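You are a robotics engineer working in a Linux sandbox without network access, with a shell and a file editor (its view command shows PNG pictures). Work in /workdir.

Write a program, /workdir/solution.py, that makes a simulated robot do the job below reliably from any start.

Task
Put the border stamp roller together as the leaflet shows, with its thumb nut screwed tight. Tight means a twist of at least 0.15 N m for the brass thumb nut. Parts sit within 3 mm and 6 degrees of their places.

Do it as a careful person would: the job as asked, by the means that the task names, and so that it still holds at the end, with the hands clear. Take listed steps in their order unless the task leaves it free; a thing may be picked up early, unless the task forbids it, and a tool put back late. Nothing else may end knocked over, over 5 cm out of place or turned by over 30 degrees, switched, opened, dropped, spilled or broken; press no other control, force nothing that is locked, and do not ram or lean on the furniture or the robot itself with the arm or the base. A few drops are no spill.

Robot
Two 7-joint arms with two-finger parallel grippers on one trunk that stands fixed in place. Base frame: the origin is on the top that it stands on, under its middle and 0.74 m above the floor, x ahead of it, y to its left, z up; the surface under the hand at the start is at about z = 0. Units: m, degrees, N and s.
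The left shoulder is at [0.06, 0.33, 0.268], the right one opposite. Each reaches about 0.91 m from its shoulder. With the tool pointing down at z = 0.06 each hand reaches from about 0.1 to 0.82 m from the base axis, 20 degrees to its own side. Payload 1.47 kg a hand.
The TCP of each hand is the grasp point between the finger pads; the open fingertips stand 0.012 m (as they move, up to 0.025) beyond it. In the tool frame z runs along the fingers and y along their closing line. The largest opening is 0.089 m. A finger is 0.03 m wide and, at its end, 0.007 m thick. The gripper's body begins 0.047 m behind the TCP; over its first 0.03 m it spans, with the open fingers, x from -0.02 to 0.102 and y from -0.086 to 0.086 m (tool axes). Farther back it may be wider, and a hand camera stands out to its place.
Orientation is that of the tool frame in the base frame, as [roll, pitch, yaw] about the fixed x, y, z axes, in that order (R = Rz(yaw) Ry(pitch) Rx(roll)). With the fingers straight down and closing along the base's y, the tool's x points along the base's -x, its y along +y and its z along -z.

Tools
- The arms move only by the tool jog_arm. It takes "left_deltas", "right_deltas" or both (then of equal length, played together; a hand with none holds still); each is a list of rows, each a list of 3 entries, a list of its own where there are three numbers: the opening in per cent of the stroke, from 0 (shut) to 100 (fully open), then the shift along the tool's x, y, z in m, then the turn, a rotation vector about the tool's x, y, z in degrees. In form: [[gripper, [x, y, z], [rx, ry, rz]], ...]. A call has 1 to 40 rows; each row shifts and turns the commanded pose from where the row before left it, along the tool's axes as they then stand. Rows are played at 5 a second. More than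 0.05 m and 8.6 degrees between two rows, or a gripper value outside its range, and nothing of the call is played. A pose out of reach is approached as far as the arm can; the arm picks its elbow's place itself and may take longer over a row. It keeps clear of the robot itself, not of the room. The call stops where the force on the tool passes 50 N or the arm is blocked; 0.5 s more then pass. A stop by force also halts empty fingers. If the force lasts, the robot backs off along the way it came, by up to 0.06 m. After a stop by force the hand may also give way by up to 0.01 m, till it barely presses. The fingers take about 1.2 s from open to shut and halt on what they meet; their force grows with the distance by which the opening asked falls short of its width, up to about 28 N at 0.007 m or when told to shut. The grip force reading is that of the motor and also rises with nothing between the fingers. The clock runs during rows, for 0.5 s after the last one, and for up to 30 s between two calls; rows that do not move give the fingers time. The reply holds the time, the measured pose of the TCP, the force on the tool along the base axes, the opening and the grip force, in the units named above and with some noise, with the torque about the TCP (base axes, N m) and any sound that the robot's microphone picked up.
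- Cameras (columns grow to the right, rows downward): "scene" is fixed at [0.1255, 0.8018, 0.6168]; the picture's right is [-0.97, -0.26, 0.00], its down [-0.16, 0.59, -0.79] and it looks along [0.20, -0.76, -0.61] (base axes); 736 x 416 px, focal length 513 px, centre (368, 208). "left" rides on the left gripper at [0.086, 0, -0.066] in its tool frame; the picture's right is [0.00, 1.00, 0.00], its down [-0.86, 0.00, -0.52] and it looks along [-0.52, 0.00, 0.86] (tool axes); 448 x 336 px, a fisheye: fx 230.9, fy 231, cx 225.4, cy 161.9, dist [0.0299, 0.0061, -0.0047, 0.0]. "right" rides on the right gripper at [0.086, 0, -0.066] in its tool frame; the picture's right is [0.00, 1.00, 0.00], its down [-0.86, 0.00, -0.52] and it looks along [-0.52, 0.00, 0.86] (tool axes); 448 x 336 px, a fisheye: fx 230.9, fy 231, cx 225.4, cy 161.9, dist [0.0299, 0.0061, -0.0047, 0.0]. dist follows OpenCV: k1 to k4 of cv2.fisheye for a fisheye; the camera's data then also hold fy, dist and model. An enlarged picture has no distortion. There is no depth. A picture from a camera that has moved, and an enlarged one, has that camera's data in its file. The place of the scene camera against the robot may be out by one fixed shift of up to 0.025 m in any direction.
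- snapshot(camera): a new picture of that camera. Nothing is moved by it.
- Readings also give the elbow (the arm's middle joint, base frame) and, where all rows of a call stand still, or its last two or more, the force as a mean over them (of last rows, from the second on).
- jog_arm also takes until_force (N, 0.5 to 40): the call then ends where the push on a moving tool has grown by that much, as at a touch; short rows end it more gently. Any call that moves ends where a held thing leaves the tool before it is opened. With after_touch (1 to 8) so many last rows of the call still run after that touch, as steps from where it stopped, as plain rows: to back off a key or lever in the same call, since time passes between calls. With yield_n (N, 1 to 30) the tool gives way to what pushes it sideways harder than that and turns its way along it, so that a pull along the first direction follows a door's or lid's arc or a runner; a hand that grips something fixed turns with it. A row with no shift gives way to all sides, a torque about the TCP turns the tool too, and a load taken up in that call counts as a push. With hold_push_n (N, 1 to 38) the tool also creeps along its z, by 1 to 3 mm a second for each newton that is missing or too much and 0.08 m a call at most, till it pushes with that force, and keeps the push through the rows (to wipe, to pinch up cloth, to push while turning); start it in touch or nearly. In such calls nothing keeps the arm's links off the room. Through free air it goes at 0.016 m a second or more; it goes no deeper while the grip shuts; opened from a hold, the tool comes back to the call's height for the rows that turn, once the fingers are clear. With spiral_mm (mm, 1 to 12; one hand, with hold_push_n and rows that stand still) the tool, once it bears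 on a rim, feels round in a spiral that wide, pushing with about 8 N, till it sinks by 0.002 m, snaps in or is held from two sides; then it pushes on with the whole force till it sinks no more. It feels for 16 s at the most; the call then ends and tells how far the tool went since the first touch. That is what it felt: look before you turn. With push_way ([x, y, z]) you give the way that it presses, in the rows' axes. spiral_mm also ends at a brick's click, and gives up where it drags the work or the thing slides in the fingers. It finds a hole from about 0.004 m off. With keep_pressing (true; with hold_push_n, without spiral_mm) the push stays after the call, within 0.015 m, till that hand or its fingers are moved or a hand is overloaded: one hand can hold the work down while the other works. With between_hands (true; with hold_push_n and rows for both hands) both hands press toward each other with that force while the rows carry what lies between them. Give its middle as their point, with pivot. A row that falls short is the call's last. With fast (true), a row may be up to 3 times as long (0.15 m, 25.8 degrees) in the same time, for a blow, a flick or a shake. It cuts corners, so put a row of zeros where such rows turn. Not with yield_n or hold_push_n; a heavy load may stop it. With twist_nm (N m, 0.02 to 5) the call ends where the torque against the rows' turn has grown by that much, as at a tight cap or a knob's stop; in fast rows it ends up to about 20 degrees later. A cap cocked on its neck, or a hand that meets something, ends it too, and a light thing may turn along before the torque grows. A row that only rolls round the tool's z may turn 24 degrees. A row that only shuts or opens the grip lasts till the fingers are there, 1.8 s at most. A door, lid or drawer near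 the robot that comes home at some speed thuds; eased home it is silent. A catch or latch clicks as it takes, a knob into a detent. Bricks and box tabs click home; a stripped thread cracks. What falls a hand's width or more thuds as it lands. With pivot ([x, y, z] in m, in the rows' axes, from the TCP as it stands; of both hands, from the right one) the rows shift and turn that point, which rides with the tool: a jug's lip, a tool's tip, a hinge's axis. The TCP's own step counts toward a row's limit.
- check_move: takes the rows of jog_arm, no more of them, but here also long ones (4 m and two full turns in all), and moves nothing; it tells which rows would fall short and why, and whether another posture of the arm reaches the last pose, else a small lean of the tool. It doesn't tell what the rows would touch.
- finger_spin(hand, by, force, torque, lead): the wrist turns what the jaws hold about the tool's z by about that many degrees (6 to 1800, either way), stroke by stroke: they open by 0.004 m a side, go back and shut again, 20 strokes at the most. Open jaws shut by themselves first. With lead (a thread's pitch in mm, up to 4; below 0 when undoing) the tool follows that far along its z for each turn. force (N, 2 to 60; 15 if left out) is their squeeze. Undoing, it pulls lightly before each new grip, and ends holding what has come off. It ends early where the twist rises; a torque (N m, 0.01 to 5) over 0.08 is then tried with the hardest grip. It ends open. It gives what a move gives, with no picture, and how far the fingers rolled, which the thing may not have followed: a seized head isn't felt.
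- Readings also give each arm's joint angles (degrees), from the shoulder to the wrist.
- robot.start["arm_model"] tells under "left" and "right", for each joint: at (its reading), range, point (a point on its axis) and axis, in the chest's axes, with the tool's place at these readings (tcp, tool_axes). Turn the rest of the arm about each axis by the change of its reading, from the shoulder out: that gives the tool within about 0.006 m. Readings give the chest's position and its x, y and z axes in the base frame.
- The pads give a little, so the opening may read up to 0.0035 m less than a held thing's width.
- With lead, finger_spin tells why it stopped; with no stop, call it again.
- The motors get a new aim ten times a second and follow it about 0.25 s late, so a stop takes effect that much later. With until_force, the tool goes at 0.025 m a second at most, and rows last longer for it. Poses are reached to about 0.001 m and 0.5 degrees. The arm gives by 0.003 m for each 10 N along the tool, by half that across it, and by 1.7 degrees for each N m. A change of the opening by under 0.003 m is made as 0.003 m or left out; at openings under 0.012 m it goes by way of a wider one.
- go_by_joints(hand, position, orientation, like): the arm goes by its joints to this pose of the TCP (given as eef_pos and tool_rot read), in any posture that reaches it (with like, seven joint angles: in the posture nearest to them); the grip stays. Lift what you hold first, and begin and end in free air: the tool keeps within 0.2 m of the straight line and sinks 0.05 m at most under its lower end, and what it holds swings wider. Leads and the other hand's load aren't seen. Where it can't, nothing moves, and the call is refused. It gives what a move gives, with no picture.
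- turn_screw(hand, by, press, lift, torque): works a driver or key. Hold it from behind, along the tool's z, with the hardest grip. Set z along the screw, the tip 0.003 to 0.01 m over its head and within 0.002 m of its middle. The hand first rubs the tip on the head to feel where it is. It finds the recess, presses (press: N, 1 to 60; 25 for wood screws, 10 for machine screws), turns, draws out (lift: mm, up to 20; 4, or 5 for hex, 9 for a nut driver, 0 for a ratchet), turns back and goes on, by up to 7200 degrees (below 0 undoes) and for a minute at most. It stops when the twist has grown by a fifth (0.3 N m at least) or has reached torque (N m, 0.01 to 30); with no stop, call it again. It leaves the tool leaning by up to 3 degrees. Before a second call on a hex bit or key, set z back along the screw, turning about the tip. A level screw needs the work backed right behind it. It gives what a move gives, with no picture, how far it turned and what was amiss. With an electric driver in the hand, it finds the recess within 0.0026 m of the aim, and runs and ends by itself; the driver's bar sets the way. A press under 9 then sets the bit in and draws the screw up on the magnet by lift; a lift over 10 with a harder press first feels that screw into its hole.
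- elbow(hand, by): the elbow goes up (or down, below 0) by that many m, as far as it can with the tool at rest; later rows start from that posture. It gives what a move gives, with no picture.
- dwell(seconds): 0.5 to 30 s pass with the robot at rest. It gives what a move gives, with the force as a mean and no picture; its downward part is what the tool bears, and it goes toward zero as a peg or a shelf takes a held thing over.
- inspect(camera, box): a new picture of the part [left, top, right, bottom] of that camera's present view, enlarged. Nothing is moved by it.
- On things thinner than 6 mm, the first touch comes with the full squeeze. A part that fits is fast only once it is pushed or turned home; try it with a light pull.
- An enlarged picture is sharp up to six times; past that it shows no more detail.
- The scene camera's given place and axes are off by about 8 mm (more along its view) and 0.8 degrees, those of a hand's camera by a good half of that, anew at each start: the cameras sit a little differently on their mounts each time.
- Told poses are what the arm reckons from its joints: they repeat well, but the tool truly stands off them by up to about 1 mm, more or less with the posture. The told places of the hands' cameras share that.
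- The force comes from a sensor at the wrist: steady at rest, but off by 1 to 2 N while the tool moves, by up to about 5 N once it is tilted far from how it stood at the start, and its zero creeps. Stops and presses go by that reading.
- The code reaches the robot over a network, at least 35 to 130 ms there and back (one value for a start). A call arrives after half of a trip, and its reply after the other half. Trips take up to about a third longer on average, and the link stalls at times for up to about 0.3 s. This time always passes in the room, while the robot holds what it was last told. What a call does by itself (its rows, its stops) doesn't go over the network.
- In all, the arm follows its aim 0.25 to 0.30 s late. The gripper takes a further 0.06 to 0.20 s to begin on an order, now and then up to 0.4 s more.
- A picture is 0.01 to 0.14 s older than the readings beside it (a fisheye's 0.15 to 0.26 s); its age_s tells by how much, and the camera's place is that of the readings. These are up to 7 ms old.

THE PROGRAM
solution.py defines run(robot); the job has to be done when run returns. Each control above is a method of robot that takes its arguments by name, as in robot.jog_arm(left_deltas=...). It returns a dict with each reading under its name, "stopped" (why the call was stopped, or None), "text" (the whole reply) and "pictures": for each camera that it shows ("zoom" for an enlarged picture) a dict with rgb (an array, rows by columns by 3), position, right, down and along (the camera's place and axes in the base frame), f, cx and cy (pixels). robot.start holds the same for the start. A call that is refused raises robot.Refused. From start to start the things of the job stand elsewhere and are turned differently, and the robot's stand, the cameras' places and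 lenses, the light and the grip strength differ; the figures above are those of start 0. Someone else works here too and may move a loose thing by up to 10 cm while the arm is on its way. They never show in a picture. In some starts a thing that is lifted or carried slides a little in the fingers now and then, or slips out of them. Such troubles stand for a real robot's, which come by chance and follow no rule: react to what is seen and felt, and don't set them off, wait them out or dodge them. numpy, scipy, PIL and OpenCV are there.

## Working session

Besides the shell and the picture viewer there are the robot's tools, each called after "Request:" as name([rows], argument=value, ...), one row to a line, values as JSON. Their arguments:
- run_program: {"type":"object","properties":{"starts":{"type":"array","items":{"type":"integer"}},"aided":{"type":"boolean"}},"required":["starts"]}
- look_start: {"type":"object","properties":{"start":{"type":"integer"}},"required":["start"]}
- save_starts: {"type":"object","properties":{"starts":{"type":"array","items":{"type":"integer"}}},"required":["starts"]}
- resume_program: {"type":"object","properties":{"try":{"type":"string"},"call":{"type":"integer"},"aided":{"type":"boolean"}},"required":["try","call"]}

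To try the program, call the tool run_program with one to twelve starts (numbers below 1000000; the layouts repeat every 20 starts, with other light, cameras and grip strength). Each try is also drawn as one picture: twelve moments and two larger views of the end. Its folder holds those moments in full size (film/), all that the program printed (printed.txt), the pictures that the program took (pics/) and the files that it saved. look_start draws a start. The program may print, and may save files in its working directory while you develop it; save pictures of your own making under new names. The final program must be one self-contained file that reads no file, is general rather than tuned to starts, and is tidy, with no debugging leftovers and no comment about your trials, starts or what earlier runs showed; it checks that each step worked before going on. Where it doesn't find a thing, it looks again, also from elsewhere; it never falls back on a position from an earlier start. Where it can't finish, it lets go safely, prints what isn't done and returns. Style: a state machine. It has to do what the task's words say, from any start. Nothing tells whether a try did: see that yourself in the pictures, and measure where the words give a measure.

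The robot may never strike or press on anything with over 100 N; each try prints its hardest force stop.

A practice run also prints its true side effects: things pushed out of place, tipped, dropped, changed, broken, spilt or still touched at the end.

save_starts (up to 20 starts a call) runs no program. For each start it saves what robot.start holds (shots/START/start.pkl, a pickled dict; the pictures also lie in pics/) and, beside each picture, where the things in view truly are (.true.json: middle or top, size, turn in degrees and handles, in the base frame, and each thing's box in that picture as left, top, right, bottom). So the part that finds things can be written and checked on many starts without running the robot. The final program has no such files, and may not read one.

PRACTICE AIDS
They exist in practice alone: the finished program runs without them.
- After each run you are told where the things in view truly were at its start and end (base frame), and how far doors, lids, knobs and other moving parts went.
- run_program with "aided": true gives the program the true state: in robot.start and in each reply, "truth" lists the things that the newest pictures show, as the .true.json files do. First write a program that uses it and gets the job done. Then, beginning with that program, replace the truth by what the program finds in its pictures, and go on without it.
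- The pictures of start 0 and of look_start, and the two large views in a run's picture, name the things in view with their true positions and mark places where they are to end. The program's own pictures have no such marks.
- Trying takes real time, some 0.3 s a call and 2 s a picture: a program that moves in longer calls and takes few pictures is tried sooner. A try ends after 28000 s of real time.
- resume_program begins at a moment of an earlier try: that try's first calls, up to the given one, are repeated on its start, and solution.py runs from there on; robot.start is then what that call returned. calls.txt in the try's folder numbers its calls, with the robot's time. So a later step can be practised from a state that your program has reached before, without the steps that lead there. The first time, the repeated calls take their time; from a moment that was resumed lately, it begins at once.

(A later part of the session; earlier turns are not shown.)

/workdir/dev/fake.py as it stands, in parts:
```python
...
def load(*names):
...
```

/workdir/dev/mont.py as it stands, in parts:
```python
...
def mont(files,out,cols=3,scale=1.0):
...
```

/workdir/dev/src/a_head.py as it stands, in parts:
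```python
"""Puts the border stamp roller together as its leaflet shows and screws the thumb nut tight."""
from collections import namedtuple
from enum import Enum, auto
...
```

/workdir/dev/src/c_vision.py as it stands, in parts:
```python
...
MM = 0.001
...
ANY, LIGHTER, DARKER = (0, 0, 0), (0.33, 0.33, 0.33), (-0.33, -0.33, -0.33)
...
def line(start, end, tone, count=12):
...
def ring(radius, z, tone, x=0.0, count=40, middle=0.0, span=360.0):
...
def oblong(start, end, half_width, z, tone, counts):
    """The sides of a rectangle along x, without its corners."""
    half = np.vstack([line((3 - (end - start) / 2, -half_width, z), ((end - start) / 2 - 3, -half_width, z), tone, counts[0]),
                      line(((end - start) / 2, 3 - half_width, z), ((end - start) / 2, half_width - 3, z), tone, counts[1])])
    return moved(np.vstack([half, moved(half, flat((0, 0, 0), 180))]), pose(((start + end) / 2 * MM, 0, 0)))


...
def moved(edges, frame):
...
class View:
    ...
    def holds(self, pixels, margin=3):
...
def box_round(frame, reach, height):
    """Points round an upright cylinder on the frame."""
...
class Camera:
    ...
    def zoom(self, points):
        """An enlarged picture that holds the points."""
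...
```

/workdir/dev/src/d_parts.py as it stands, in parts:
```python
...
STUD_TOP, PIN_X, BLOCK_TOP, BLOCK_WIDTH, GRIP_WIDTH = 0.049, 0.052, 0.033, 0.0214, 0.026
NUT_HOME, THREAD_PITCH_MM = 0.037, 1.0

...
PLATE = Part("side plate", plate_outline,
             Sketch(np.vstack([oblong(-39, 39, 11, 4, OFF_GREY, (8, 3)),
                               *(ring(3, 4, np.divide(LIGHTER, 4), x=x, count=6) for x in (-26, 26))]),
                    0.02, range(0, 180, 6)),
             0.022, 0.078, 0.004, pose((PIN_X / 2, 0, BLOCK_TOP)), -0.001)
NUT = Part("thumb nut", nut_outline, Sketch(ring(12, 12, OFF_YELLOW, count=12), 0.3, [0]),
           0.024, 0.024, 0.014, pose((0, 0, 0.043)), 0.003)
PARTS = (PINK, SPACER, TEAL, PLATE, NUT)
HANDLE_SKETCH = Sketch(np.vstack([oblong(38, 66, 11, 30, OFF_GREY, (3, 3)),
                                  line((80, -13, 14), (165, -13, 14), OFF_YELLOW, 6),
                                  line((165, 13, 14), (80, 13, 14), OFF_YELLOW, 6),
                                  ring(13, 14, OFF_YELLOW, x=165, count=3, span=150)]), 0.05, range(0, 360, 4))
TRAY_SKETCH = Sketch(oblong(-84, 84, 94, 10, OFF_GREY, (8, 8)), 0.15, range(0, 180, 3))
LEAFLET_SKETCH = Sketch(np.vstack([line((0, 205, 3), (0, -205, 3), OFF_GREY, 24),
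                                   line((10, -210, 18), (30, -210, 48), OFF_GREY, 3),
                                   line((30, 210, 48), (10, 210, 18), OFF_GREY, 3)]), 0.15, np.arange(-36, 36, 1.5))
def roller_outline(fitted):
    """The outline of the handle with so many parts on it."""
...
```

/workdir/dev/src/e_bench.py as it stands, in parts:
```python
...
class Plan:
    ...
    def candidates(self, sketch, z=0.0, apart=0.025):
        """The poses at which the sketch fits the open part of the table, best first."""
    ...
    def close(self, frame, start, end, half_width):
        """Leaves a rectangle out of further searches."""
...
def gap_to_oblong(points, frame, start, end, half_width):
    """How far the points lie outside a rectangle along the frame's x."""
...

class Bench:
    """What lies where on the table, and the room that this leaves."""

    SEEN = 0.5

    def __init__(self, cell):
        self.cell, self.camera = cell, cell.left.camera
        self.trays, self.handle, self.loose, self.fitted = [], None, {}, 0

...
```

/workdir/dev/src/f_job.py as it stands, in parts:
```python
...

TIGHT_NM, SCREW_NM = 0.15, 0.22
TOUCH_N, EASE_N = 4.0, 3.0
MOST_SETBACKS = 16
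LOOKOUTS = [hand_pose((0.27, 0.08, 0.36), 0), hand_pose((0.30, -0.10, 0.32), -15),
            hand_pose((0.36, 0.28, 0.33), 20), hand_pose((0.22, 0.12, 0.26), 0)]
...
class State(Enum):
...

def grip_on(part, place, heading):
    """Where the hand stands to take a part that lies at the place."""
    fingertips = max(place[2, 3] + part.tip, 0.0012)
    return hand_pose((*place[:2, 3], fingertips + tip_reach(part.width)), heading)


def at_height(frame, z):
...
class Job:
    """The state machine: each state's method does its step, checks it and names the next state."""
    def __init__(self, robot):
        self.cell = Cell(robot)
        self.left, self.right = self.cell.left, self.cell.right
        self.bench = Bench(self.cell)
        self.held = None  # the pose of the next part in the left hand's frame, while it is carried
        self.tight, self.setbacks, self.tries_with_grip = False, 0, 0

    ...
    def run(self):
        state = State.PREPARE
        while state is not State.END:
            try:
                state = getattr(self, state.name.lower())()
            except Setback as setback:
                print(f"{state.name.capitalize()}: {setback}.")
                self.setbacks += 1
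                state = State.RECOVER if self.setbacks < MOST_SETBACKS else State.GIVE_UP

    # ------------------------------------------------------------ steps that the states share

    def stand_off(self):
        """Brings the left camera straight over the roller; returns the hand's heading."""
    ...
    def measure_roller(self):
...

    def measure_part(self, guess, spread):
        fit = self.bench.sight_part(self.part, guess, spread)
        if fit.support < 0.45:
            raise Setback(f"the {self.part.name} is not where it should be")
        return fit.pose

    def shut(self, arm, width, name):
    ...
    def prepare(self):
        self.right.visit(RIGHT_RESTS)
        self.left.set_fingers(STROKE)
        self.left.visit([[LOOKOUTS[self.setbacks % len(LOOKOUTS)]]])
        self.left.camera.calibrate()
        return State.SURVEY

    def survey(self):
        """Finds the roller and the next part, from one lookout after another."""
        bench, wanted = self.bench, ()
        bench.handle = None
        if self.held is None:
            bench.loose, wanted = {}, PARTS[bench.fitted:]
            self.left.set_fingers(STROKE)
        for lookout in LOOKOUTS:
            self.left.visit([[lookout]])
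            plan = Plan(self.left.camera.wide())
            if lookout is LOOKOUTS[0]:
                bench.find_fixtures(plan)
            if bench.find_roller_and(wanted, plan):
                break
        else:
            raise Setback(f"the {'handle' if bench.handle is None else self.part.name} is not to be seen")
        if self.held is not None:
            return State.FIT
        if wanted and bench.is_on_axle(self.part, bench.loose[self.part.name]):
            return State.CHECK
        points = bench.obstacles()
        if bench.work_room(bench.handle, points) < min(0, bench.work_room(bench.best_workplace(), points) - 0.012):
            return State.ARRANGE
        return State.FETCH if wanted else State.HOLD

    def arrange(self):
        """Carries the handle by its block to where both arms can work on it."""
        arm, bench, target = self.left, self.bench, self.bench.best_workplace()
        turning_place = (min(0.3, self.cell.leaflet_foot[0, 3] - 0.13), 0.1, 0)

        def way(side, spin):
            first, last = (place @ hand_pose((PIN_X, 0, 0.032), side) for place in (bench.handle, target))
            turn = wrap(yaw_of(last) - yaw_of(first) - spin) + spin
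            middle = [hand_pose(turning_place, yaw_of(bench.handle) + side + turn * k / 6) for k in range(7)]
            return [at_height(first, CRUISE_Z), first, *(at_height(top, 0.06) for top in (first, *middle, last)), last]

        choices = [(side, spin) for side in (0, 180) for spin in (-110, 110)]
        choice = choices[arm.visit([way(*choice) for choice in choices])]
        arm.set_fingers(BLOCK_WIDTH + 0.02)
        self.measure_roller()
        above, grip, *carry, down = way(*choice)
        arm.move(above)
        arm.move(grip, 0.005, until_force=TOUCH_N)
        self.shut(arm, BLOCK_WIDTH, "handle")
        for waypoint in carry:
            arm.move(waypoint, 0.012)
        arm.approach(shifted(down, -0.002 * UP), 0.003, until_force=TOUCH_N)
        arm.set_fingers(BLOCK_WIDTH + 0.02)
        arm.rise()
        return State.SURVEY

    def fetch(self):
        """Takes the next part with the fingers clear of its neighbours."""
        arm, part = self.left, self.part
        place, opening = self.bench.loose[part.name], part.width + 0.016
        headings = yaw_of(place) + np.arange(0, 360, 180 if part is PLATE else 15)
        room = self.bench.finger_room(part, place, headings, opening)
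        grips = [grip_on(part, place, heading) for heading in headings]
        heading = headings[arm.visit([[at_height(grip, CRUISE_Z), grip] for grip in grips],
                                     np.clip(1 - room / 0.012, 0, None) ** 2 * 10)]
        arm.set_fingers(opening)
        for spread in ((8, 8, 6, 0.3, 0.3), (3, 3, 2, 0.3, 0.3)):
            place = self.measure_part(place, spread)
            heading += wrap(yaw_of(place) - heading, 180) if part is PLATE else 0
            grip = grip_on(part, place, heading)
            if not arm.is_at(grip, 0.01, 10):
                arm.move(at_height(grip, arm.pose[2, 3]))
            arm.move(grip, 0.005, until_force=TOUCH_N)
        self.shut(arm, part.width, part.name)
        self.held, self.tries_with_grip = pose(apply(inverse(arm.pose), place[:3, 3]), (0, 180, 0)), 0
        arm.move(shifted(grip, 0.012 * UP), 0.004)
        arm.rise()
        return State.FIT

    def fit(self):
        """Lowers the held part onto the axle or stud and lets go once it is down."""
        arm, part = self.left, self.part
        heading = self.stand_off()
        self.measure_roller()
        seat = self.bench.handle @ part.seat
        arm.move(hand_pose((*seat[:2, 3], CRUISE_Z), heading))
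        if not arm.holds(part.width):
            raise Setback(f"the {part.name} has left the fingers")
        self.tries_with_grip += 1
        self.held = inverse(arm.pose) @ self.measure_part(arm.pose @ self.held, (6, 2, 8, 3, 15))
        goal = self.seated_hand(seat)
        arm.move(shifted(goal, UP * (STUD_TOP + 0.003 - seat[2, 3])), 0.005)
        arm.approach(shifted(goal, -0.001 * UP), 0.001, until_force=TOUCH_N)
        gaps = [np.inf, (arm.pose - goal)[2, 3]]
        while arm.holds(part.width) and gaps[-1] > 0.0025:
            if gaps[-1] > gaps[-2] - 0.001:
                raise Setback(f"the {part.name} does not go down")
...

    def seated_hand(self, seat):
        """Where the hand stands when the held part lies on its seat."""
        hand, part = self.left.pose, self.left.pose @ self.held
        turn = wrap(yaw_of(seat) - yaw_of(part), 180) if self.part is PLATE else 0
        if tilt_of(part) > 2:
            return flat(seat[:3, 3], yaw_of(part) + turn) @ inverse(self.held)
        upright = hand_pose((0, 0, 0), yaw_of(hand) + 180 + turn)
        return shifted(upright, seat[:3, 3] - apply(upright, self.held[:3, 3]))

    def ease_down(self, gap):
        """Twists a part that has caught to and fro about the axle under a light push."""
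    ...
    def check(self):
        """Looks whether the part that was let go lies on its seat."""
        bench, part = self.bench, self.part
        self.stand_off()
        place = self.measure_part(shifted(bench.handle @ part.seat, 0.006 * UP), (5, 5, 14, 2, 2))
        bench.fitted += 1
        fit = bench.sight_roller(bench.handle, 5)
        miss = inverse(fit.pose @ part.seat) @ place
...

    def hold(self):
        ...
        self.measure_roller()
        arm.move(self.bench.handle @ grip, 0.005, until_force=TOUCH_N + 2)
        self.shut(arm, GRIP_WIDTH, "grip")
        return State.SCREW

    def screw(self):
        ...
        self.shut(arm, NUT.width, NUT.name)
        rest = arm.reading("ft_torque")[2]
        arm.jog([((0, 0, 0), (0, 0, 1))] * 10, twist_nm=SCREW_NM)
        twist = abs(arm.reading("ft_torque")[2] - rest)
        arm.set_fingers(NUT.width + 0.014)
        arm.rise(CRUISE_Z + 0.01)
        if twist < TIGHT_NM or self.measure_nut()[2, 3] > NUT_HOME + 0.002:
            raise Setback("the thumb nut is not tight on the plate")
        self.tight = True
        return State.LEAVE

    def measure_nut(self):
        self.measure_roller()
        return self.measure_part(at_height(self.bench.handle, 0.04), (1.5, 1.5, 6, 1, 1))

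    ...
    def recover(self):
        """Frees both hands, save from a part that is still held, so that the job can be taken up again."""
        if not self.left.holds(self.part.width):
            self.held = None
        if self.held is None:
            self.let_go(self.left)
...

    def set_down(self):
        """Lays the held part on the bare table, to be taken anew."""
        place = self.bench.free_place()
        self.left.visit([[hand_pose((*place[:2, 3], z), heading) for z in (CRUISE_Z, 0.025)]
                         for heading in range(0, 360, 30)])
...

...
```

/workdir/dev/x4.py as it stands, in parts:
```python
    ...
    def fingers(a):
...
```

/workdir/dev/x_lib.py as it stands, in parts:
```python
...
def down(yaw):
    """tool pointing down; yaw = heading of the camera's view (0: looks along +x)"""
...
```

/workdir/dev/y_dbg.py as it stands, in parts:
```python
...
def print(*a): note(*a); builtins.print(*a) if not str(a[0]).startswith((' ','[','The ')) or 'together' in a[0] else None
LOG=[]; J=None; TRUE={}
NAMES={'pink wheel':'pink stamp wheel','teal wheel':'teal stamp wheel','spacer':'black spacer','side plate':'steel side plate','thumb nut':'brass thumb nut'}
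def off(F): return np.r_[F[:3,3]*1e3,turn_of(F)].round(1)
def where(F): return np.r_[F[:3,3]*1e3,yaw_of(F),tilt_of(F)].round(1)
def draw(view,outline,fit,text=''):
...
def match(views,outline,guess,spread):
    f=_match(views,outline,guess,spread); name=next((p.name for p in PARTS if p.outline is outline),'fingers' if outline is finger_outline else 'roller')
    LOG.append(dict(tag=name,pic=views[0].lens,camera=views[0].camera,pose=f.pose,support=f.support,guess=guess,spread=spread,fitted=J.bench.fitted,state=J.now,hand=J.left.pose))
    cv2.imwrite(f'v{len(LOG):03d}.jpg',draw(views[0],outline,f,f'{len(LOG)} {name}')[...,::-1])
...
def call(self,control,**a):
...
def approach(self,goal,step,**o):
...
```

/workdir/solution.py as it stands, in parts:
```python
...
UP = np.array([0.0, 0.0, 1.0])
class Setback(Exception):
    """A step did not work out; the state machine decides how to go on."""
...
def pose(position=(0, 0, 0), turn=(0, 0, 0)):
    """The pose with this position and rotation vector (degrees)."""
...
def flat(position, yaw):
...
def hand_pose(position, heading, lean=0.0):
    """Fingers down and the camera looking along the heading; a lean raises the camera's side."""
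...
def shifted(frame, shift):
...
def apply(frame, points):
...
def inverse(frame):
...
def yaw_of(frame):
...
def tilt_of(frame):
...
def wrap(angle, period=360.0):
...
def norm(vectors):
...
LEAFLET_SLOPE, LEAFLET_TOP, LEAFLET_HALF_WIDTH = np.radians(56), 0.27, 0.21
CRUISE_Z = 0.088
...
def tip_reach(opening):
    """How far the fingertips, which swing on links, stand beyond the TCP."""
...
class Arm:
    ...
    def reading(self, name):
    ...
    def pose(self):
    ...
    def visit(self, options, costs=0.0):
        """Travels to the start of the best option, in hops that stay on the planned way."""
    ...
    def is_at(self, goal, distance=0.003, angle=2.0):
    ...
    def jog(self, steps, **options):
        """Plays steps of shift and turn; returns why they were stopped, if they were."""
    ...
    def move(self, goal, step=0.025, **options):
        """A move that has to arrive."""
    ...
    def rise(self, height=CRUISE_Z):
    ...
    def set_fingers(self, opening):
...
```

```bash
cd /workdir; sed -n '/\[269\] RECOVER/,$p' runs/018_start45/dbg.txt | cut -c1-150 | head -32; cd dev; cat mont.py; cat sv.py | head -40
```

```text
[269] RECOVER fitted=2
      [270] left jog_arm 29 {'until_force': 4.0} [251.6  90.1  73.7 119.3   0.1] F [0.3 0.2 0.4] Tz 0.0 w 0.0 stopped in row 4 (left hand): the force 
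[272] SURVEY fitted=2
    v56 roller 0.43 at [252.3  89.8   0.5 -60.9   0. ] d [-1.5  1.1  0.  -0.9] 
    v57 roller 0.18 at [323.  548.    0.5 111.8   0. ] d [ 7.1  6.9  0.  -0.2] 
    v58 roller 0.15 at [301.8 590.2   0.5 100.    0. ] d [-1.2 -7.7  0.   0. ] 
    v59 roller 0.17 at [323.1 520.1   0.5 107.5   0. ] d [ 0.4  0.8 -0.  -0.5] 
    v60 roller 0.00 at [ 372.  -122.     0.5  120.     0. ] d [ 0. -0.  0. -0.] 
    v61 roller 0.06 at [315.9  15.3   0.5 158.2   0. ] d [ 7.4  8.4 -0.   2.2] 
    v62 teal wheel 0.90 at [252.4  89.9  22.2  -0.    0. ] d [-1.6 -0.1 14.2 -0. ]  true [253.  90.  22.] 19.0 0
    v63 side plate 0.92 at [ 311.2 -222.1   13.6  112.1    0.1] d [ 3.9 -0.8  5.6 -1.9]  true [ 312. -220.   14.] -68.0 0
    v64 thumb nut 0.98 at [ 249.7 -282.7    7.9   -0.3    0. ] d [-0.3 -4.7 -0.1 -0.3]  true [ 251. -283.    6.] -68.0 0
    v65 roller 0.43 at [252.3  89.8   0.5 -60.8   0. ] d [-1.4  1.2 -0.  -0.8] 
    v66 roller 0.00 at [ 366.  -128.     0.5  116.     0. ] d [-0. -0.  0.  0.] 
    v67 roller 0.04 at [237.2  44.7   0.5  73.    0. ] d [  3.3 -10.7   0.   -3. ] 
    v68 roller 0.05 at [ 287.8  141.9    0.5 -112.1    0. ] d [-6.1 -0.6  0.  -0.1] 
    v69 roller 0.13 at [260.7  38.3   0.5 106.3   0. ] d [ 0.7 -5.2  0.  -1.7] 
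    v70 roller 0.11 at [261.3  -4.8   0.5  71.4   0. ] d [ 2.1 -2.7  0.  -0.6] 
    v71 roller 0.11 at [ 327.    61.1    0.5 -161.4    0. ] d [-6.7  9.1  0.   2.6] 
    v72 roller 0.17 at [ 265.8   59.1    0.5 -160.     0. ] d [ 9.2 -4.5 -0.   0. ] 
    v73 roller 0.04 at [357.9 579.    0.6 134.    0. ] d [ 7.7 -7.9  0.1 -2. ] 
    v74 roller 0.05 at [226.7 570.4   0.5  43.6   0. ] d [ 2.2 -1.6  0.  -0.4] 
    v75 roller 0.00 at [ 366.  -126.     0.5  116.     0. ] d [0. 0. 0. 0.] 
    v76 roller 0.23 at [259.8  93.1   0.5 -69.6   0. ] d [-2.3 -7.9  0.  -1.6] 
    v77 roller 0.44 at [253.   89.8   0.6 -60.8   0. ] d [-1.   1.8  0.1 -0.8] 
    v78 roller 0.18 at [397.2  18.6   0.5 -28.1   0. ] d [ 3.5  0.   0.  -4.1] 
    v79 roller 0.15 at [280.4  -0.3   0.5  82.9   0. ] d [ 9.  -6.9  0.   2.9] 
    v80 roller 0.05 at [315.5 621.6   0.4  96.    0. ] d [-2.4  0.8 -0.1  0. ] 
    v81 roller 0.11 at [325.6  23.    0.5 155.6   0. ] d [ 0.8 -0.7 -0.  -0.4] 
    v82 roller 0.04 at [232.1  32.    0.5  94.3   0. ] d [-1.7  8.  -0.   2.3] 
Survey: the handle is not to be seen.
[301] RECOVER fitted=2
import sys
from PIL import Image
def mont(files,out,cols=3,scale=1.0):
    ims=[Image.open(f).convert('RGB') if isinstance(f,str) else Image.fromarray(f) for f in files]
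    if scale!=1: ims=[i.resize((int(i.width*scale),int(i.height*scale)),Image.LANCZOS) for i in ims]
    w=max(i.width for i in ims);h=max(i.height for i in ims)
    rows=(len(ims)+cols-1)//cols
    M=Image.new('RGB',(w*cols,h*rows))
    for k,i in enumerate(ims): M.paste(i,((k%cols)*w,(k//cols)*h))
    M.save(out)
if __name__=='__main__':
    mont(sys.argv[4:],sys.argv[1],int(sys.argv[2]),float(sys.argv[3]))
from dv import *
import glob
def data():
    out={}
    for f in sorted(glob.glob('/workdir/runs/01[45]_start*/d.pkl')):
        out[int(f.split('start')[1].split('/')[0])]=pickle.load(open(f,'rb'))
    return out
NAMES={'pink wheel':'pink stamp wheel','teal wheel':'teal stamp wheel','spacer':'black spacer','side plate':'steel side plate','thumb nut':'brass thumb nut'}
if __name__=='__main__':
    D=data(); print([k for k in D if 'wide' not in D[k][1]])
    mont([D[k][1]['wide'][0]['rgb'][:270] for k in D],'a.png',4,1.0)
def truepose(T,n):
    if n=='handle': h=T['roller handle']; return [flat(h['centre'][:2]+[0],h['yaw'])@pose((-.081,0,0))]
    if n=='leaflet': l=T['roller leaflet']; return [flat(l['centre'][:2]+[0],l['yaw']+90)@pose((-0.0965,0,0))]
    if n=='tray': return [flat(T[k]['centre'][:2]+[0],T[k]['yaw']) for k in ('stamp wheel tray','roller fittings tray') if k in T]
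    t=T[NAMES[n]]; return [flat(t['centre'][:2]+[0],t['yaw'])]
```

```bash
cd /workdir/dev; python3 - <<'E'
import pickle
from mont import mont
L=pickle.load(open('/workdir/runs/018_start42/log.pkl','rb'))
mont([L[i-1]['pic']['rgb'] for i in (74,75,81,82,85,44)],'a.png',3,0.8)
E
```

```text
(no output)
```

View /workdir/dev/a.png

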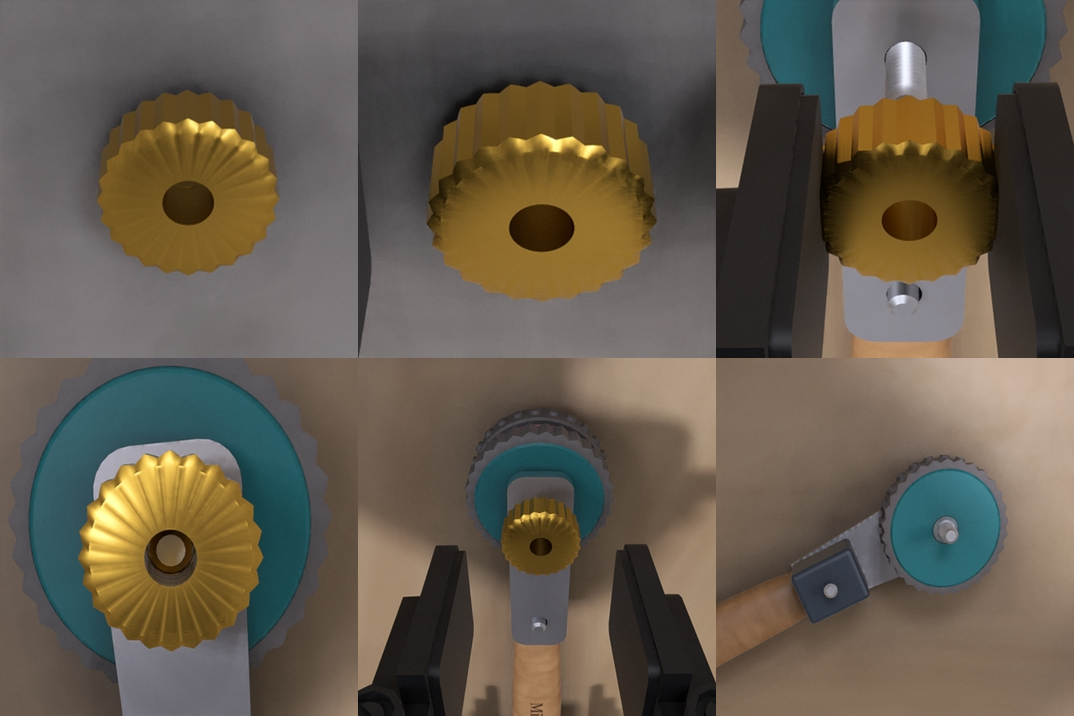

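```bash
cd /workdir/dev; cp -r src src_018; python3 - <<'E'
import re
def sub(path, old, new, count=1):
    s=open(path).read(); assert old in s, (path, old); open(path,'w').write(s.replace(old,new,count))

# vision: tidy oblong
sub('src/c_vision.py', '''    half = np.vstack([line((3 - (end - start) / 2, -half_width, z), ((end - start) / 2 - 3, -half_width, z), tone, counts[0]),
                      line(((end - start) / 2, 3 - half_width, z), ((end - start) / 2, half_width - 3, z), tone, counts[1])])
    return moved(np.vstack([half, moved(half, flat((0, 0, 0), 180))]), pose(((start + end) / 2 * MM, 0, 0)))
''','''    return np.vstack([line((start + 3, -half_width, z), (end - 3, -half_width, z), tone, counts[0]),
                      line((end, 3 - half_width, z), (end, half_width - 3, z), tone, counts[1]),
                      line((end - 3, half_width, z), (start + 3, half_width, z), tone, counts[0]),
                      line((start, half_width - 3, z), (start, 3 - half_width, z), tone, counts[1])])
''')

s=open('src/e_bench.py').read()
i=s.index('class Bench:')
s=s[:i]+'''def top_edge(part, place):
    """Points round the upper edge of a part."""
    radius, z = part.width / 2 / MM, part.height / MM
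    shape = oblong(-39, 39, radius, z, ANY, (16, 4)) if part is PLATE else ring(radius, z, ANY)
    return apply(place, shape[:, :3])


def first_seen(fits, support):
    return next((fit.pose for fit in fits if fit.support > support), None)


class Bench:
    """What lies where on the table, and the room that this leaves."""

    def __init__(self, cell):
        self.cell, self.camera = cell, cell.left.camera
        self.trays, self.handle, self.loose, self.fitted = [], None, {}, 0

    def sight_roller(self, guess, doubt):
        """The fit of the roller within the doubt (mm) of the guess."""
        guess = flat(guess[:3, 3] * [1, 1, 0] + UP * 0.0005, yaw_of(guess))
        view = self.camera.zoom(box_round(guess @ pose((0.022, 0, 0)), 0.048 + doubt * MM, STUD_TOP))
        return match([view], roller_outline(self.fitted), guess, (doubt, doubt, 1, 0.1, 0.1, 5))

    def sight_part(self, part, guess, doubt, tilt=0.3):
        """The fit of a part within the doubt (mm along x, y, z) of the guess; a poor one is tried aslant."""
        view = self.camera.zoom(box_round(guess, part.length / 2 + (max(doubt[:2]) + 2) * MM, part.height))
        turn = 9 if part is PLATE or part is NUT else 0.1
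        fit = match([view], part.outline, guess, (*doubt, tilt, tilt, turn))
        if fit.support < 0.8:
            aslant = match([view], part.outline, guess, (*doubt, 25, 25, turn))
            return aslant if aslant.support > fit.support + 0.1 else fit
        return fit

    def find_fixtures(self, plan):
        self.cell.leaflet_foot = next(plan.candidates(LEAFLET_SKETCH), self.cell.leaflet_foot)
        self.trays = list(islice(plan.candidates(TRAY_SKETCH, apart=0.17), 2))

    def find_roller_and(self, parts, plan):
        """Says whether the roller and the first of the parts were found."""
        plan.close(self.cell.leaflet_foot, -0.006, 1, LEAFLET_HALF_WIDTH + 0.02)
        for arm in (self.cell.left, self.cell.right):
            plan.close(pose(arm.chain.points[0]), -1, 0.07, 0.07)
        if self.handle is None:
            guesses = islice(plan.candidates(HANDLE_SKETCH), 4)
            self.handle = first_seen((self.sight_roller(guess, 9) for guess in guesses), 0.33)
        for part in parts:
            if part.name not in self.loose:
                guesses = (guess for z in (0.008, 0.03) for guess in islice(plan.candidates(part.sketch, z), 4))
                place = first_seen((self.sight_part(part, guess, (9, 9, 9)) for guess in guesses), 0.55)
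                if place is None:
                    continue
                self.loose[part.name] = place
            plan.close(self.loose[part.name], -part.length / 2, part.length / 2, part.width / 2)
        return self.handle is not None and all(part.name in self.loose for part in parts[:1])

    def obstacles(self, but=None):
        """Points along the upper edges of the tray rims and the loose parts."""
        rims = [apply(tray, oblong(-89 + inset, 89 - inset, 99 - inset, 17, ANY, (36, 40))[:, :3])
                for tray in self.trays for inset in (0, 4)]
        parts = [top_edge(part, self.loose[part.name]) for part in PARTS
                 if part is not but and part.name in self.loose]
        return np.vstack([np.ones((1, 3)), *rims, *parts])

    def roller_points(self):
        """Points along the upper edges of the roller."""
        edges = np.vstack([oblong(-16, 38, 16, 4, ANY, (10, 6)), oblong(38, 66, 11, 33, ANY, (6, 4)),
                           oblong(66, 178, 13, 28, ANY, (22, 5)), ring(5, 33, ANY, count=8),
                           ring(3, 49, ANY, count=6), ring(3, 41, ANY, x=52, count=6)])
        parts = [top_edge(part, part.seat) for part in PARTS[:self.fitted]]
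        return apply(self.handle, np.vstack([edges[:, :3], *parts]))

    def free_place(self, with_roller):
        """The spot of bare table that lies farthest from everything."""
        spots = np.array([(x, y, 0) for x in np.arange(0.2, 0.42, 0.01) for y in np.arange(-0.1, 0.3, 0.01)])
        points = np.vstack([self.obstacles(), self.roller_points()]) if with_roller else self.obstacles()
        gaps = [norm(spots[:, None, :2] - points[:, :2]).min(1),
                -apply(inverse(self.cell.leaflet_foot), spots)[:, 0] - 0.03,
                norm((spots - self.cell.left.chain.points[0])[:, :2]) - 0.17,
                *(gap_to_oblong(spots, tray, -0.09, 0.09, 0.1) for tray in self.trays)]
        return spots[np.min(gaps, 0).argmax()]

    def is_on_axle(self, part, place):
        return norm((place - self.handle @ part.seat)[:2, 3]) < 0.005

    def work_room(self, handle, points):
        """The least margin that a place of the handle leaves for both arms' work."""
        axle, yaw = handle[:3, 3], yaw_of(handle)
        before = -apply(inverse(self.cell.leaflet_foot) @ handle, [(0, 0, 0), (0.26, 0, 0)])[:, 0]
        from_arm = norm((axle - self.cell.left.chain.points[0])[:2])
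        return min(gap_to_oblong(points, handle, -0.03, 0.185, 0.04).min(), before[0] - 0.1, before[1] - 0.01,
                   axle[0] - 0.22, axle[1] - 0.04, from_arm - 0.21, (yaw + 85) * MM, (-10 - yaw) * MM)

    def best_workplace(self):
        points = self.obstacles()
        places = [flat((x, y, 0), yaw) for x in np.arange(0.23, 0.38, 0.01) for y in np.arange(0.05, 0.25, 0.01)
                  for yaw in range(-80, -10, 5)]
        return max(places, key=lambda place: self.work_room(place, points))

    def roller_is_badly_placed(self, but):
        points = self.obstacles(but)
        return self.work_room(self.handle, points) < min(0, self.work_room(self.best_workplace(), points) - 0.012)
'''
open('src/e_bench.py','w').write(s)

J='src/f_job.py'
sub(J,'TIGHT_NM, SCREW_NM = 0.15, 0.22\n','SCREW_NM = 0.22\n')
sub(J,'''def grip_on(part, place, heading):
    """Where the hand stands to take a part that lies at the place."""
    fingertips = max(place[2, 3] + part.tip, 0.0012)
    return hand_pose((*place[:2, 3], fingertips + tip_reach(part.width)), heading)

''','''def grip_on(part, place, heading, offset=0.0):
    """Where the hand stands to take a part that lies at the place, by an offset along the heading."""
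    middle = apply(place, UP * part.height / 2)
    fingertips = max(middle[2] - part.height / 2 + part.tip, 0.0012)
    return hand_pose((*middle[:2], fingertips + tip_reach(part.width)), heading) @ pose((-offset, 0, 0))


def finger_room(part, grip, points):
    """The gap between the points and the fingers, when these stand just open at the grip."""
    along, across, beyond = apply(inverse(grip), points).T
    height = tip_reach(part.width) - beyond
    outside = part.width / 2 + 0.003 + np.interp(height, (0.010, 0.017), (0.008, 0.014))
    gaps = np.max([np.abs(along) - 0.016, np.abs(across) - outside, part.width / 2 - np.abs(across)], 0)
    return np.where(height > 0.002, gaps, 1.0).min()

''')
sub(J,'''    def measure_part(self, guess, spread):
        fit = self.bench.sight_part(self.part, guess, spread)
        if fit.support < 0.45:
            raise Setback(f"the {self.part.name} is not where it should be")
        return fit.pose
''','''    def measure_part(self, guess, doubt, tilt=0.3):
        fit = self.bench.sight_part(self.part, guess, doubt, tilt)
        if fit.support < 0.45:
            raise Setback(f"the {self.part.name} is not where it should be")
        return fit.pose

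    def measure_held(self):
        arm = self.left
        if not arm.holds(self.part.width):
            raise Setback(f"the {self.part.name} has left the fingers")
        self.held = inverse(arm.pose) @ self.measure_part(arm.pose @ self.held, (6, 2, 8), 10)

    def descend(self, arm, goal, force=TOUCH_N):
        """Lowers open fingers round a thing; they may touch what it lies on, but nothing before that."""
        if arm.approach(goal, 0.005, until_force=force) and arm.is_at(goal, 0.004):
            arm.move(shifted(arm.pose, 0.001 * UP))
        if not arm.is_at(goal, 0.005):
            raise Setback(f"something is in the way of the {arm.side} fingers")

    def grips(self, points):
        """The headings and offsets at which the next part can be taken, and the room for the fingers."""
        part, place = self.part, self.bench.loose[self.part.name]
        headings = yaw_of(place) + np.arange(0, 360, 180 if part is PLATE else 15)
        offsets = np.arange(-2, 3) * (0.012 if part is PLATE else 0.004)
        ways = [(heading, offset) for heading in headings for offset in offsets]
        return np.array([(*way, finger_room(part, grip_on(part, place, *way), points)) for way in ways])
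''')
sub(J,'''        points = bench.obstacles()
        if bench.work_room(bench.handle, points) < min(0, bench.work_room(bench.best_workplace(), points) - 0.012):
            return State.ARRANGE
''','''        if wanted and self.grips(bench.roller_points())[:, 2].max() < 0:
            return State.ARRANGE
        if bench.roller_is_badly_placed(but=self.part):
            return State.ARRANGE
''')
sub(J,'''        turning_place = (min(0.3, self.cell.leaflet_foot[0, 3] - 0.13), 0.1, 0)

        def way(side, spin):
            first, last = (place @ hand_pose((PIN_X, 0, 0.032), side) for place in (bench.handle, target))
            turn = wrap(yaw_of(last) - yaw_of(first) - spin) + spin
            middle = [hand_pose(turning_place, yaw_of(bench.handle) + side + turn * k / 6) for k in range(7)]
            return [at_height(first, CRUISE_Z), first, *(at_height(top, 0.06) for top in (first, *middle, last)), last]
''','''        turning_place = bench.free_place(with_roller=False)

        def way(side, spin):
            turn = wrap(yaw_of(target) - yaw_of(bench.handle) - spin) + spin
            turning = [flat(turning_place, yaw_of(bench.handle) + turn * k / 6) @ pose((-HANDLE_MIDDLE, 0, 0))
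                       for k in range(7)]
            hands = [place @ hand_pose((PIN_X, 0, 0.032), side) for place in (bench.handle, *turning, target)]
            return [at_height(hands[0], CRUISE_Z), hands[0], *(at_height(hand, 0.064) for hand in hands), hands[-1]]
''')
sub(J,'''        arm.move(grip, 0.005, until_force=TOUCH_N)
        self.shut(arm, BLOCK_WIDTH, "handle")''','''        self.descend(arm, grip)
        self.shut(arm, BLOCK_WIDTH, "handle")''')
s=open(J).read()
i,j=s.index('    def fetch(self):'),s.index('    def seated_hand')
s=s[:i]+'''    def fetch(self):
        """Takes the next part with the fingers clear of its neighbours and, if it lies aslant, level on it."""
        arm, part, bench = self.left, self.part, self.bench
        place = bench.loose[part.name]
        ways = self.grips(np.vstack([bench.obstacles(but=part), bench.roller_points()]))
        grips = [grip_on(part, place, *way[:2]) for way in ways]
        askew = np.array([abs(grip[:3, 1] @ place[:3, 2]) for grip in grips])
        costs = 10 * np.clip(1 - ways[:, 2] / 0.012, 0, None) ** 2 + 400 * np.abs(ways[:, 1]) + 40 * askew
        best = np.argsort(costs)[:24]
        heading, offset, room = ways[best[arm.visit([[at_height(grips[k], CRUISE_Z), grips[k]] for k in best],
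                                                    costs[best])]]
        arm.set_fingers(part.width + 0.006 + np.clip(room, 0.001, 0.01))
        for doubt in ((8, 8, 6), (3, 3, 2)):
            place = self.measure_part(place, doubt, 0.3 if tilt_of(place) < 3 else 10)
            heading += wrap(yaw_of(place) - heading, 180) if part is PLATE else 0
            grip = grip_on(part, place, heading, offset)
            if not arm.is_at(grip, 0.01, 10):
                arm.move(at_height(grip, arm.pose[2, 3]))
            self.descend(arm, grip)
        self.shut(arm, part.width, part.name)
        self.held, self.tries_with_grip = inverse(arm.pose) @ place, 0
        arm.move(shifted(grip, 0.012 * UP), 0.004)
        arm.rise()
        return State.FIT if tilt_of(place) < 8 else State.SET_DOWN

    def fit(self):
        """Lowers the held part onto the axle or stud and lets go once it is down."""
        arm, part = self.left, self.part
        heading = self.stand_off()
        self.measure_roller()
        seat = self.bench.handle @ part.seat
        arm.move(hand_pose((*seat[:2, 3], CRUISE_Z), heading))
        self.tries_with_grip += 1
        self.measure_held()
        goal = self.seated_hand(seat)
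        arm.move(shifted(goal, UP * (STUD_TOP + 0.003 - seat[2, 3])), 0.005)
        arm.approach(shifted(goal, -0.001 * UP), 0.001, until_force=TOUCH_N)
        gaps = [np.inf, (arm.pose - goal)[2, 3]]
        while arm.holds(part.width) and 0.0025 < gaps[-1] < gaps[-2] - 0.001:
            self.ease_down(gaps[-1])
            gaps.append((arm.pose - goal)[2, 3])
        if arm.holds(part.width) and gaps[-1] > 0.0025:
            self.measure_held()
            if (arm.pose @ self.held - seat)[2, 3] > 0.003:
                raise Setback(f"the {part.name} does not go down")
        arm.set_fingers(part.width + 0.014)
        self.held = None
        arm.rise()
        return State.CHECK

'''+s[j:]
open(J,'w').write(s)
sub(J,'(5, 5, 14, 2, 2))','(5, 5, 14), 2)')
sub(J,'(1.5, 1.5, 6, 1, 1))','(1.5, 1.5, 6), 1)')
sub(J,'''        arm.move(self.bench.handle @ grip, 0.005, until_force=TOUCH_N + 2)
''','''        self.descend(arm, self.bench.handle @ grip, TOUCH_N + 2)
''')
sub(J,'''        arm.move(grip, 0.005, until_force=TOUCH_N)
        for _ in range(5):''','''        self.descend(arm, grip)
        for _ in range(5):''')
sub(J,'''        rest = arm.reading("ft_torque")[2]
        arm.jog([((0, 0, 0), (0, 0, 1))] * 10, twist_nm=SCREW_NM)
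        twist = abs(arm.reading("ft_torque")[2] - rest)
''','''        stopped = arm.jog([((0, 0, 0), (0, 0, 1))] * 10, twist_nm=SCREW_NM) or ""
''')
sub(J,'''        if twist < TIGHT_NM or self.measure_nut()[2, 3] > NUT_HOME + 0.002:
            raise Setback("the thumb nut is not tight on the plate")
''','''        if "torque" not in stopped:
            raise Setback("the thumb nut does not bear the twist")
        if self.measure_nut()[2, 3] > NUT_HOME + 0.002:
            raise Setback("the thumb nut is not down on the plate")
''')
sub(J,'''        if not self.left.holds(self.part.width):
            self.held = None
        if self.held is None:''','''        self.cell.call("dwell", seconds=1.0)
        if not self.left.holds(self.part.width):
            self.held = None
        if self.held is None:''')
sub(J,'''        place = self.bench.free_place()
        self.left.visit([[hand_pose((*place[:2, 3], z), heading) for z in (CRUISE_Z, 0.025)]''','''        spot = self.bench.free_place(with_roller=True)
        self.left.visit([[hand_pose(spot + UP * z, heading) for z in (CRUISE_Z, 0.025)]''')
sub('src/d_parts.py','NUT_HOME, THREAD_PITCH_MM = 0.037, 1.0','HANDLE_MIDDLE, NUT_HOME, THREAD_PITCH_MM = 0.076, 0.037, 1.0')
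sub('y_dbg.py',"state=J.now,hand=J.left.pose))","state=J.now,hand=J.left.pose,truth=dict(TRUE)))")
E
./mk.sh y_dbg.py; cat mk.sh; python3 -c "import ast;ast.parse(open('/workdir/solution.py').read())"; python3 -m pyflakes ../solution.py 2>&1 | head
```

```text
#!/bin/bash
cd /workdir/dev && cat src/[a-f]_*.py "$@" > ../solution.py && python3 -m py_compile ../solution.py
python3.13: No module named pyflakes
```

```bash
cd /workdir/dev; python3 - <<'E'
def sub(path, old, new, count=1):
    s=open(path).read(); assert old in s, (path, old); open(path,'w').write(s.replace(old,new,count))
J='src/f_job.py'
sub(J,"self.held, self.tries_with_grip = inverse(arm.pose) @ place, 0","self.held = inverse(arm.pose) @ place @ pose(turn=UP * (heading - yaw_of(place)))\n        self.tries_with_grip = 0")
sub(J,"MOST_SETBACKS = 16","MOST_VISITS = 25")
sub(J,"self.tight, self.setbacks, self.tries_with_grip = False, 0, 0","self.tight, self.visits, self.tries_with_grip = False, Counter(), 0")
sub(J,'''            try:
                state = getattr(self, state.name.lower())()
            except Setback as setback:
                print(f"{state.name.capitalize()}: {setback}.")
                self.setbacks += 1
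                state = State.RECOVER if self.setbacks < MOST_SETBACKS else State.GIVE_UP
''','''            self.visits[state] += 1
            if self.visits[state] > MOST_VISITS:
                state = State.GIVE_UP
            try:
                state = getattr(self, state.name.lower())()
            except Setback as setback:
                print(f"{state.name.capitalize()}: {setback}.")
                state = State.RECOVER
''')
sub(J,"LOOKOUTS[self.setbacks % len(LOOKOUTS)]","LOOKOUTS[self.visits[State.RECOVER] % len(LOOKOUTS)]")
sub(J,'''            self.setbacks += 1
            return State.FETCH if self.setbacks < MOST_SETBACKS else State.GIVE_UP
''','''            return State.FETCH
''')
sub('src/a_head.py','from collections import namedtuple','from collections import Counter, namedtuple')
E
cat > x_drop.py <<'E'

MOST_VISITS=45
DROPS=2
_mh=Job.measure_held
_rng=None; _n={}
def mh(self):
    global _rng
    if _rng is None: _rng=np.random.default_rng(int(abs(self.bench.handle[0,3])*1e7))
    _mh(self)
    if _n.get(self.part.name,0)<DROPS and self.left.pose[2,3]>0.085:
        _n[self.part.name]=_n.get(self.part.name,0)+1
        r=_rng.uniform(0.002,0.045); a=_rng.uniform(0,2*np.pi); d=np.array([r*np.cos(a),r*np.sin(a),0])
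        self.left.move(shifted(self.left.pose,d)); self.left.set_fingers(self.part.width+0.012)
        self.held=None
        raise Setback(f'TEST DROP {self.part.name} {(d@self.bench.handle[:3,:3]*1e3).round()[:2]}')
Job.measure_held=mh
_sv=Job.survey
def sv(self):
    self._fails=getattr(self,'_fails',0)+1
    if self._fails>3: return State.GIVE_UP
    return _sv(self)
Job.survey=sv
_sh=Job.shut
def sh(self,*a):
    _sh(self,*a); self._fails=0
Job.shut=sh
_run=run
def run(robot):
    global _rng
    _rng=None; _n.clear(); _run(robot)
E
./mk.sh y_dbg.py
```

```text
(no output)
```

Request:
run_program(starts=[48,49,50,51,52,53], aided=true)

```text
start 48: the program ran to its end; ended at 516 s after 294 calls; force stops 0; side effects: none; picture: runs/019_start48/film.png
truly, at the start (base frame, m): roller handle middle [0.351, 0.114, 0.025], turned 17.0 degrees; pink stamp wheel middle [0.399, 0.338, 0.012], turned -101.0 degrees; black spacer middle [0.252, -0.085, 0.017], turned -120.0 degrees; teal stamp wheel middle [0.327, 0.397, 0.011], turned -101.0 degrees; steel side plate middle [0.304, -0.155, 0.016], turned -120.0 degrees; brass thumb nut middle [0.218, -0.145, 0.013], turned -120.0 degrees; roller leaflet middle [0.596, 0.148, 0.133], turned -90.0 degrees; stamp wheel tray middle [0.362, 0.37, 0.008], turned -101.0 degrees; roller fittings tray middle [0.265, -0.132, 0.009], turned -120.0 degrees
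truly, at the end (base frame, m): roller handle middle [0.317, 0.074, 0.025], turned -46.0 degrees; pink stamp wheel middle [0.261, 0.132, 0.01], turned 139.0 degrees; teal stamp wheel middle [0.261, 0.133, 0.027], turned 123.0 degrees; steel side plate middle [0.279, 0.114, 0.035], turned -46.0 degrees; brass thumb nut middle [0.261, 0.132, 0.044], turned -173.0 degrees; roller fittings tray middle [0.265, -0.132, 0.009], turned -120.0 degrees; roller leaflet middle [0.596, 0.148, 0.133], turned -90.0 degrees; stamp wheel tray middle [0.362, 0.37, 0.008], turned -101.0 degrees
The roller is together and its thumb nut is tight.

start 49: the program ran to its end; ended at 561 s after 319 calls; force stops 0; side effects: none; picture: runs/019_start49/film.png
truly, at the start (base frame, m): roller handle middle [0.323, 0.201, 0.025], turned 33.0 degrees; pink stamp wheel middle [0.385, 0.397, 0.012], turned -91.0 degrees; black spacer middle [0.246, -0.023, 0.017], turned -99.0 degrees; teal stamp wheel middle [0.303, 0.443, 0.011], turned -91.0 degrees; steel side plate middle [0.319, -0.07, 0.016], turned -99.0 degrees; brass thumb nut middle [0.235, -0.092, 0.013], turned -99.0 degrees; roller leaflet middle [0.607, 0.166, 0.133], turned -89.0 degrees; stamp wheel tray middle [0.343, 0.423, 0.008], turned -91.0 degrees; roller fittings tray middle [0.275, -0.063, 0.009], turned -99.0 degrees; iron type holder middle [0.34, 0.64, 0.011], turned -90.0 degrees
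truly, at the end (base frame, m): roller handle middle [0.34, 0.169, 0.025], turned -49.0 degrees; pink stamp wheel middle [0.287, 0.23, 0.01], turned 134.0 degrees; teal stamp wheel middle [0.286, 0.23, 0.027], turned 126.0 degrees; steel side plate middle [0.304, 0.21, 0.035], turned 131.0 degrees; brass thumb nut middle [0.287, 0.23, 0.044], turned -161.0 degrees; roller leaflet middle [0.607, 0.166, 0.133], turned -89.0 degrees; roller fittings tray middle [0.275, -0.063, 0.009], turned -99.0 degrees; stamp wheel tray middle [0.343, 0.423, 0.008], turned -91.0 degrees
Fetch: the teal wheel is not where it should be.
The roller is together and its thumb nut is tight.

start 50: the program ran to its end; ended at 603 s after 394 calls; force stops 0; side effects: none; picture: runs/019_start50/film.png
truly, at the start (base frame, m): roller handle middle [0.316, 0.087, 0.025], turned -29.0 degrees; pink stamp wheel middle [0.365, 0.274, 0.012], turned -90.0 degrees; black spacer middle [0.284, -0.097, 0.017], turned -82.0 degrees; teal stamp wheel middle [0.283, 0.319, 0.011], turned -90.0 degrees; steel side plate middle [0.368, -0.12, 0.016], turned -82.0 degrees; brass thumb nut middle [0.294, -0.166, 0.013], turned -82.0 degrees; roller fittings tray middle [0.324, -0.127, 0.009], turned -82.0 degrees; roller leaflet middle [0.555, 0.074, 0.133], turned -91.0 degrees; stamp wheel tray middle [0.323, 0.299, 0.008], turned -90.0 degrees
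truly, at the end (base frame, m): roller handle middle [0.297, 0.084, 0.025], turned -46.0 degrees; pink stamp wheel middle [0.241, 0.143, 0.01], turned 179.0 degrees; teal stamp wheel middle [0.241, 0.143, 0.027], turned -137.0 degrees; steel side plate middle [0.26, 0.124, 0.035], turned 134.0 degrees; brass thumb nut middle [0.241, 0.143, 0.044], turned -136.0 degrees; roller leaflet middle [0.555, 0.074, 0.133], turned -91.0 degrees; roller fittings tray middle [0.324, -0.127, 0.009], turned -82.0 degrees; stamp wheel tray middle [0.323, 0.299, 0.008], turned -90.0 degrees
Prepare: the left camera does not see its fingers clearly.
Prepare: the left camera does not see its fingers clearly.
Prepare: the left camera does not see its fingers clearly.
Prepare: the left camera does not see its fingers clearly.
Prepare: the left camera does not see its fingers clearly.
Prepare: the left camera does not see its fingers clearly.
Prepare: the left camera does not see its fingers clearly.
Prepare: the left camera does not see its fingers clearly.
Arrange: the roller is not where it was.
The roller is together and its thumb nut is tight.

start 51: the program ran to its end; ended at 658 s after 410 calls; force stops 0; side effects: none; picture: runs/019_start51/film.png
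truly, at the start (base frame, m): roller handle middle [0.27, 0.128, 0.025], turned -167.0 degrees; pink stamp wheel middle [0.314, 0.341, 0.012], turned -75.0 degrees; black spacer middle [0.201, -0.112, 0.017], turned -56.0 degrees; teal stamp wheel middle [0.224, 0.364, 0.011], turned -75.0 degrees; steel side plate middle [0.287, -0.097, 0.016], turned -56.0 degrees; brass thumb nut middle [0.24, -0.17, 0.013], turned -56.0 degrees; roller leaflet middle [0.5, 0.14, 0.133], turned -90.0 degrees; stamp wheel tray middle [0.267, 0.355, 0.008], turned -75.0 degrees; roller fittings tray middle [0.249, -0.122, 0.009], turned -56.0 degrees
truly, at the end (base frame, m): roller handle middle [0.294, 0.128, 0.025], turned -65.0 degrees; pink stamp wheel middle [0.26, 0.202, 0.01], turned -165.0 degrees; teal stamp wheel middle [0.259, 0.201, 0.027], turned -175.0 degrees; steel side plate middle [0.27, 0.178, 0.035], turned -65.0 degrees; brass thumb nut middle [0.259, 0.202, 0.044], turned -160.0 degrees; roller leaflet middle [0.5, 0.14, 0.133], turned -90.0 degrees; stamp wheel tray middle [0.267, 0.355, 0.008], turned -75.0 degrees; roller fittings tray middle [0.249, -0.122, 0.009], turned -56.0 degrees
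Fetch: the teal wheel is not where it should be.
Fit: stopped (left hand): the held thing left the tool; the commanded pose is now the measured one.
Fetch: the left hand has no proper hold of the side plate.
The roller is together and its thumb nut is tight.

start 52: the program ran to its end; ended at 844 s after 635 calls; force stops 0; side effects: none; picture: runs/019_start52/film.png
truly, at the start (base frame, m): roller handle middle [0.294, 0.172, 0.025], turned 100.0 degrees; pink stamp wheel middle [0.271, 0.378, 0.012], turned -93.0 degrees; black spacer middle [0.22, -0.075, 0.017], turned -94.0 degrees; teal stamp wheel middle [0.191, 0.427, 0.011], turned -93.0 degrees; steel side plate middle [0.297, -0.116, 0.016], turned -94.0 degrees; brass thumb nut middle [0.215, -0.145, 0.013], turned -94.0 degrees; roller leaflet middle [0.496, 0.072, 0.133], turned -86.0 degrees; roller fittings tray middle [0.252, -0.113, 0.009], turned -94.0 degrees; stamp wheel tray middle [0.23, 0.405, 0.008], turned -93.0 degrees
truly, at the end (base frame, m): roller handle middle [0.281, 0.109, 0.025], turned -60.0 degrees; pink stamp wheel middle [0.24, 0.179, 0.01], turned 109.0 degrees; teal stamp wheel middle [0.241, 0.179, 0.027], turned 132.0 degrees; steel side plate middle [0.317, -0.074, 0.008], turned -47.0 degrees; brass thumb nut middle [0.218, -0.151, 0.013], turned -95.0 degrees; roller fittings tray middle [0.256, -0.12, 0.008], turned -95.0 degrees; roller leaflet middle [0.496, 0.072, 0.133], turned -86.0 degrees
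Arrange: the roller is not where it was.
Fit: stopped (left hand): the held thing left the tool; the commanded pose is now the measured one.
Fetch: something is in the way of the left fingers.
Fetch: something is in the way of the left fingers.
Fetch: something is in the way of the left fingers.
Fetch: something is in the way of the left fingers.
Fetch: something is in the way of the left fingers.
Fetch: something is in the way of the left fingers.
Fetch: something is in the way of the left fingers.
Fetch: something is in the way of the left fingers.
Fetch: something is in the way of the left fingers.
Fetch: something is in the way of the left fingers.
Fetch: something is in the way of the left fingers.
Fetch: something is in the way of the left fingers.
Fetch: something is in the way of the left fingers.
Fetch: something is in the way of the left fingers.
Fetch: something is in the way of the left fingers.
Fetch: something is in the way of the left fingers.
Fetch: something is in the way of the left fingers.
Fetch: something is in the way of the left fingers.
Fetch: something is in the way of the left fingers.
Not done: the side plate is not on, the thumb nut is not on, the thumb nut is not tight.

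start 53: the program ran to its end; ended at 522 s after 306 calls; force stops 0; side effects: none; picture: runs/019_start53/film.png
truly, at the start (base frame, m): roller handle middle [0.254, 0.102, 0.025], turned 89.0 degrees; pink stamp wheel middle [0.313, 0.302, 0.012], turned -94.0 degrees; black spacer middle [0.276, -0.084, 0.017], turned -98.0 degrees; teal stamp wheel middle [0.234, 0.352, 0.011], turned -94.0 degrees; steel side plate middle [0.35, -0.13, 0.016], turned -98.0 degrees; brass thumb nut middle [0.266, -0.153, 0.013], turned -98.0 degrees; roller fittings tray middle [0.305, -0.124, 0.009], turned -98.0 degrees; roller leaflet middle [0.545, 0.062, 0.133], turned -92.0 degrees; stamp wheel tray middle [0.273, 0.33, 0.008], turned -94.0 degrees
truly, at the end (base frame, m): roller handle middle [0.3, 0.098, 0.025], turned -50.0 degrees; pink stamp wheel middle [0.248, 0.16, 0.01], turned 171.0 degrees; teal stamp wheel middle [0.248, 0.16, 0.027], turned -173.0 degrees; steel side plate middle [0.265, 0.14, 0.035], turned -50.0 degrees; brass thumb nut middle [0.248, 0.16, 0.044], turned -160.0 degrees; roller leaflet middle [0.545, 0.062, 0.133], turned -92.0 degrees; roller fittings tray middle [0.305, -0.124, 0.009], turned -98.0 degrees; stamp wheel tray middle [0.273, 0.33, 0.008], turned -94.0 degrees
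The roller is together and its thumb nut is tight.
```

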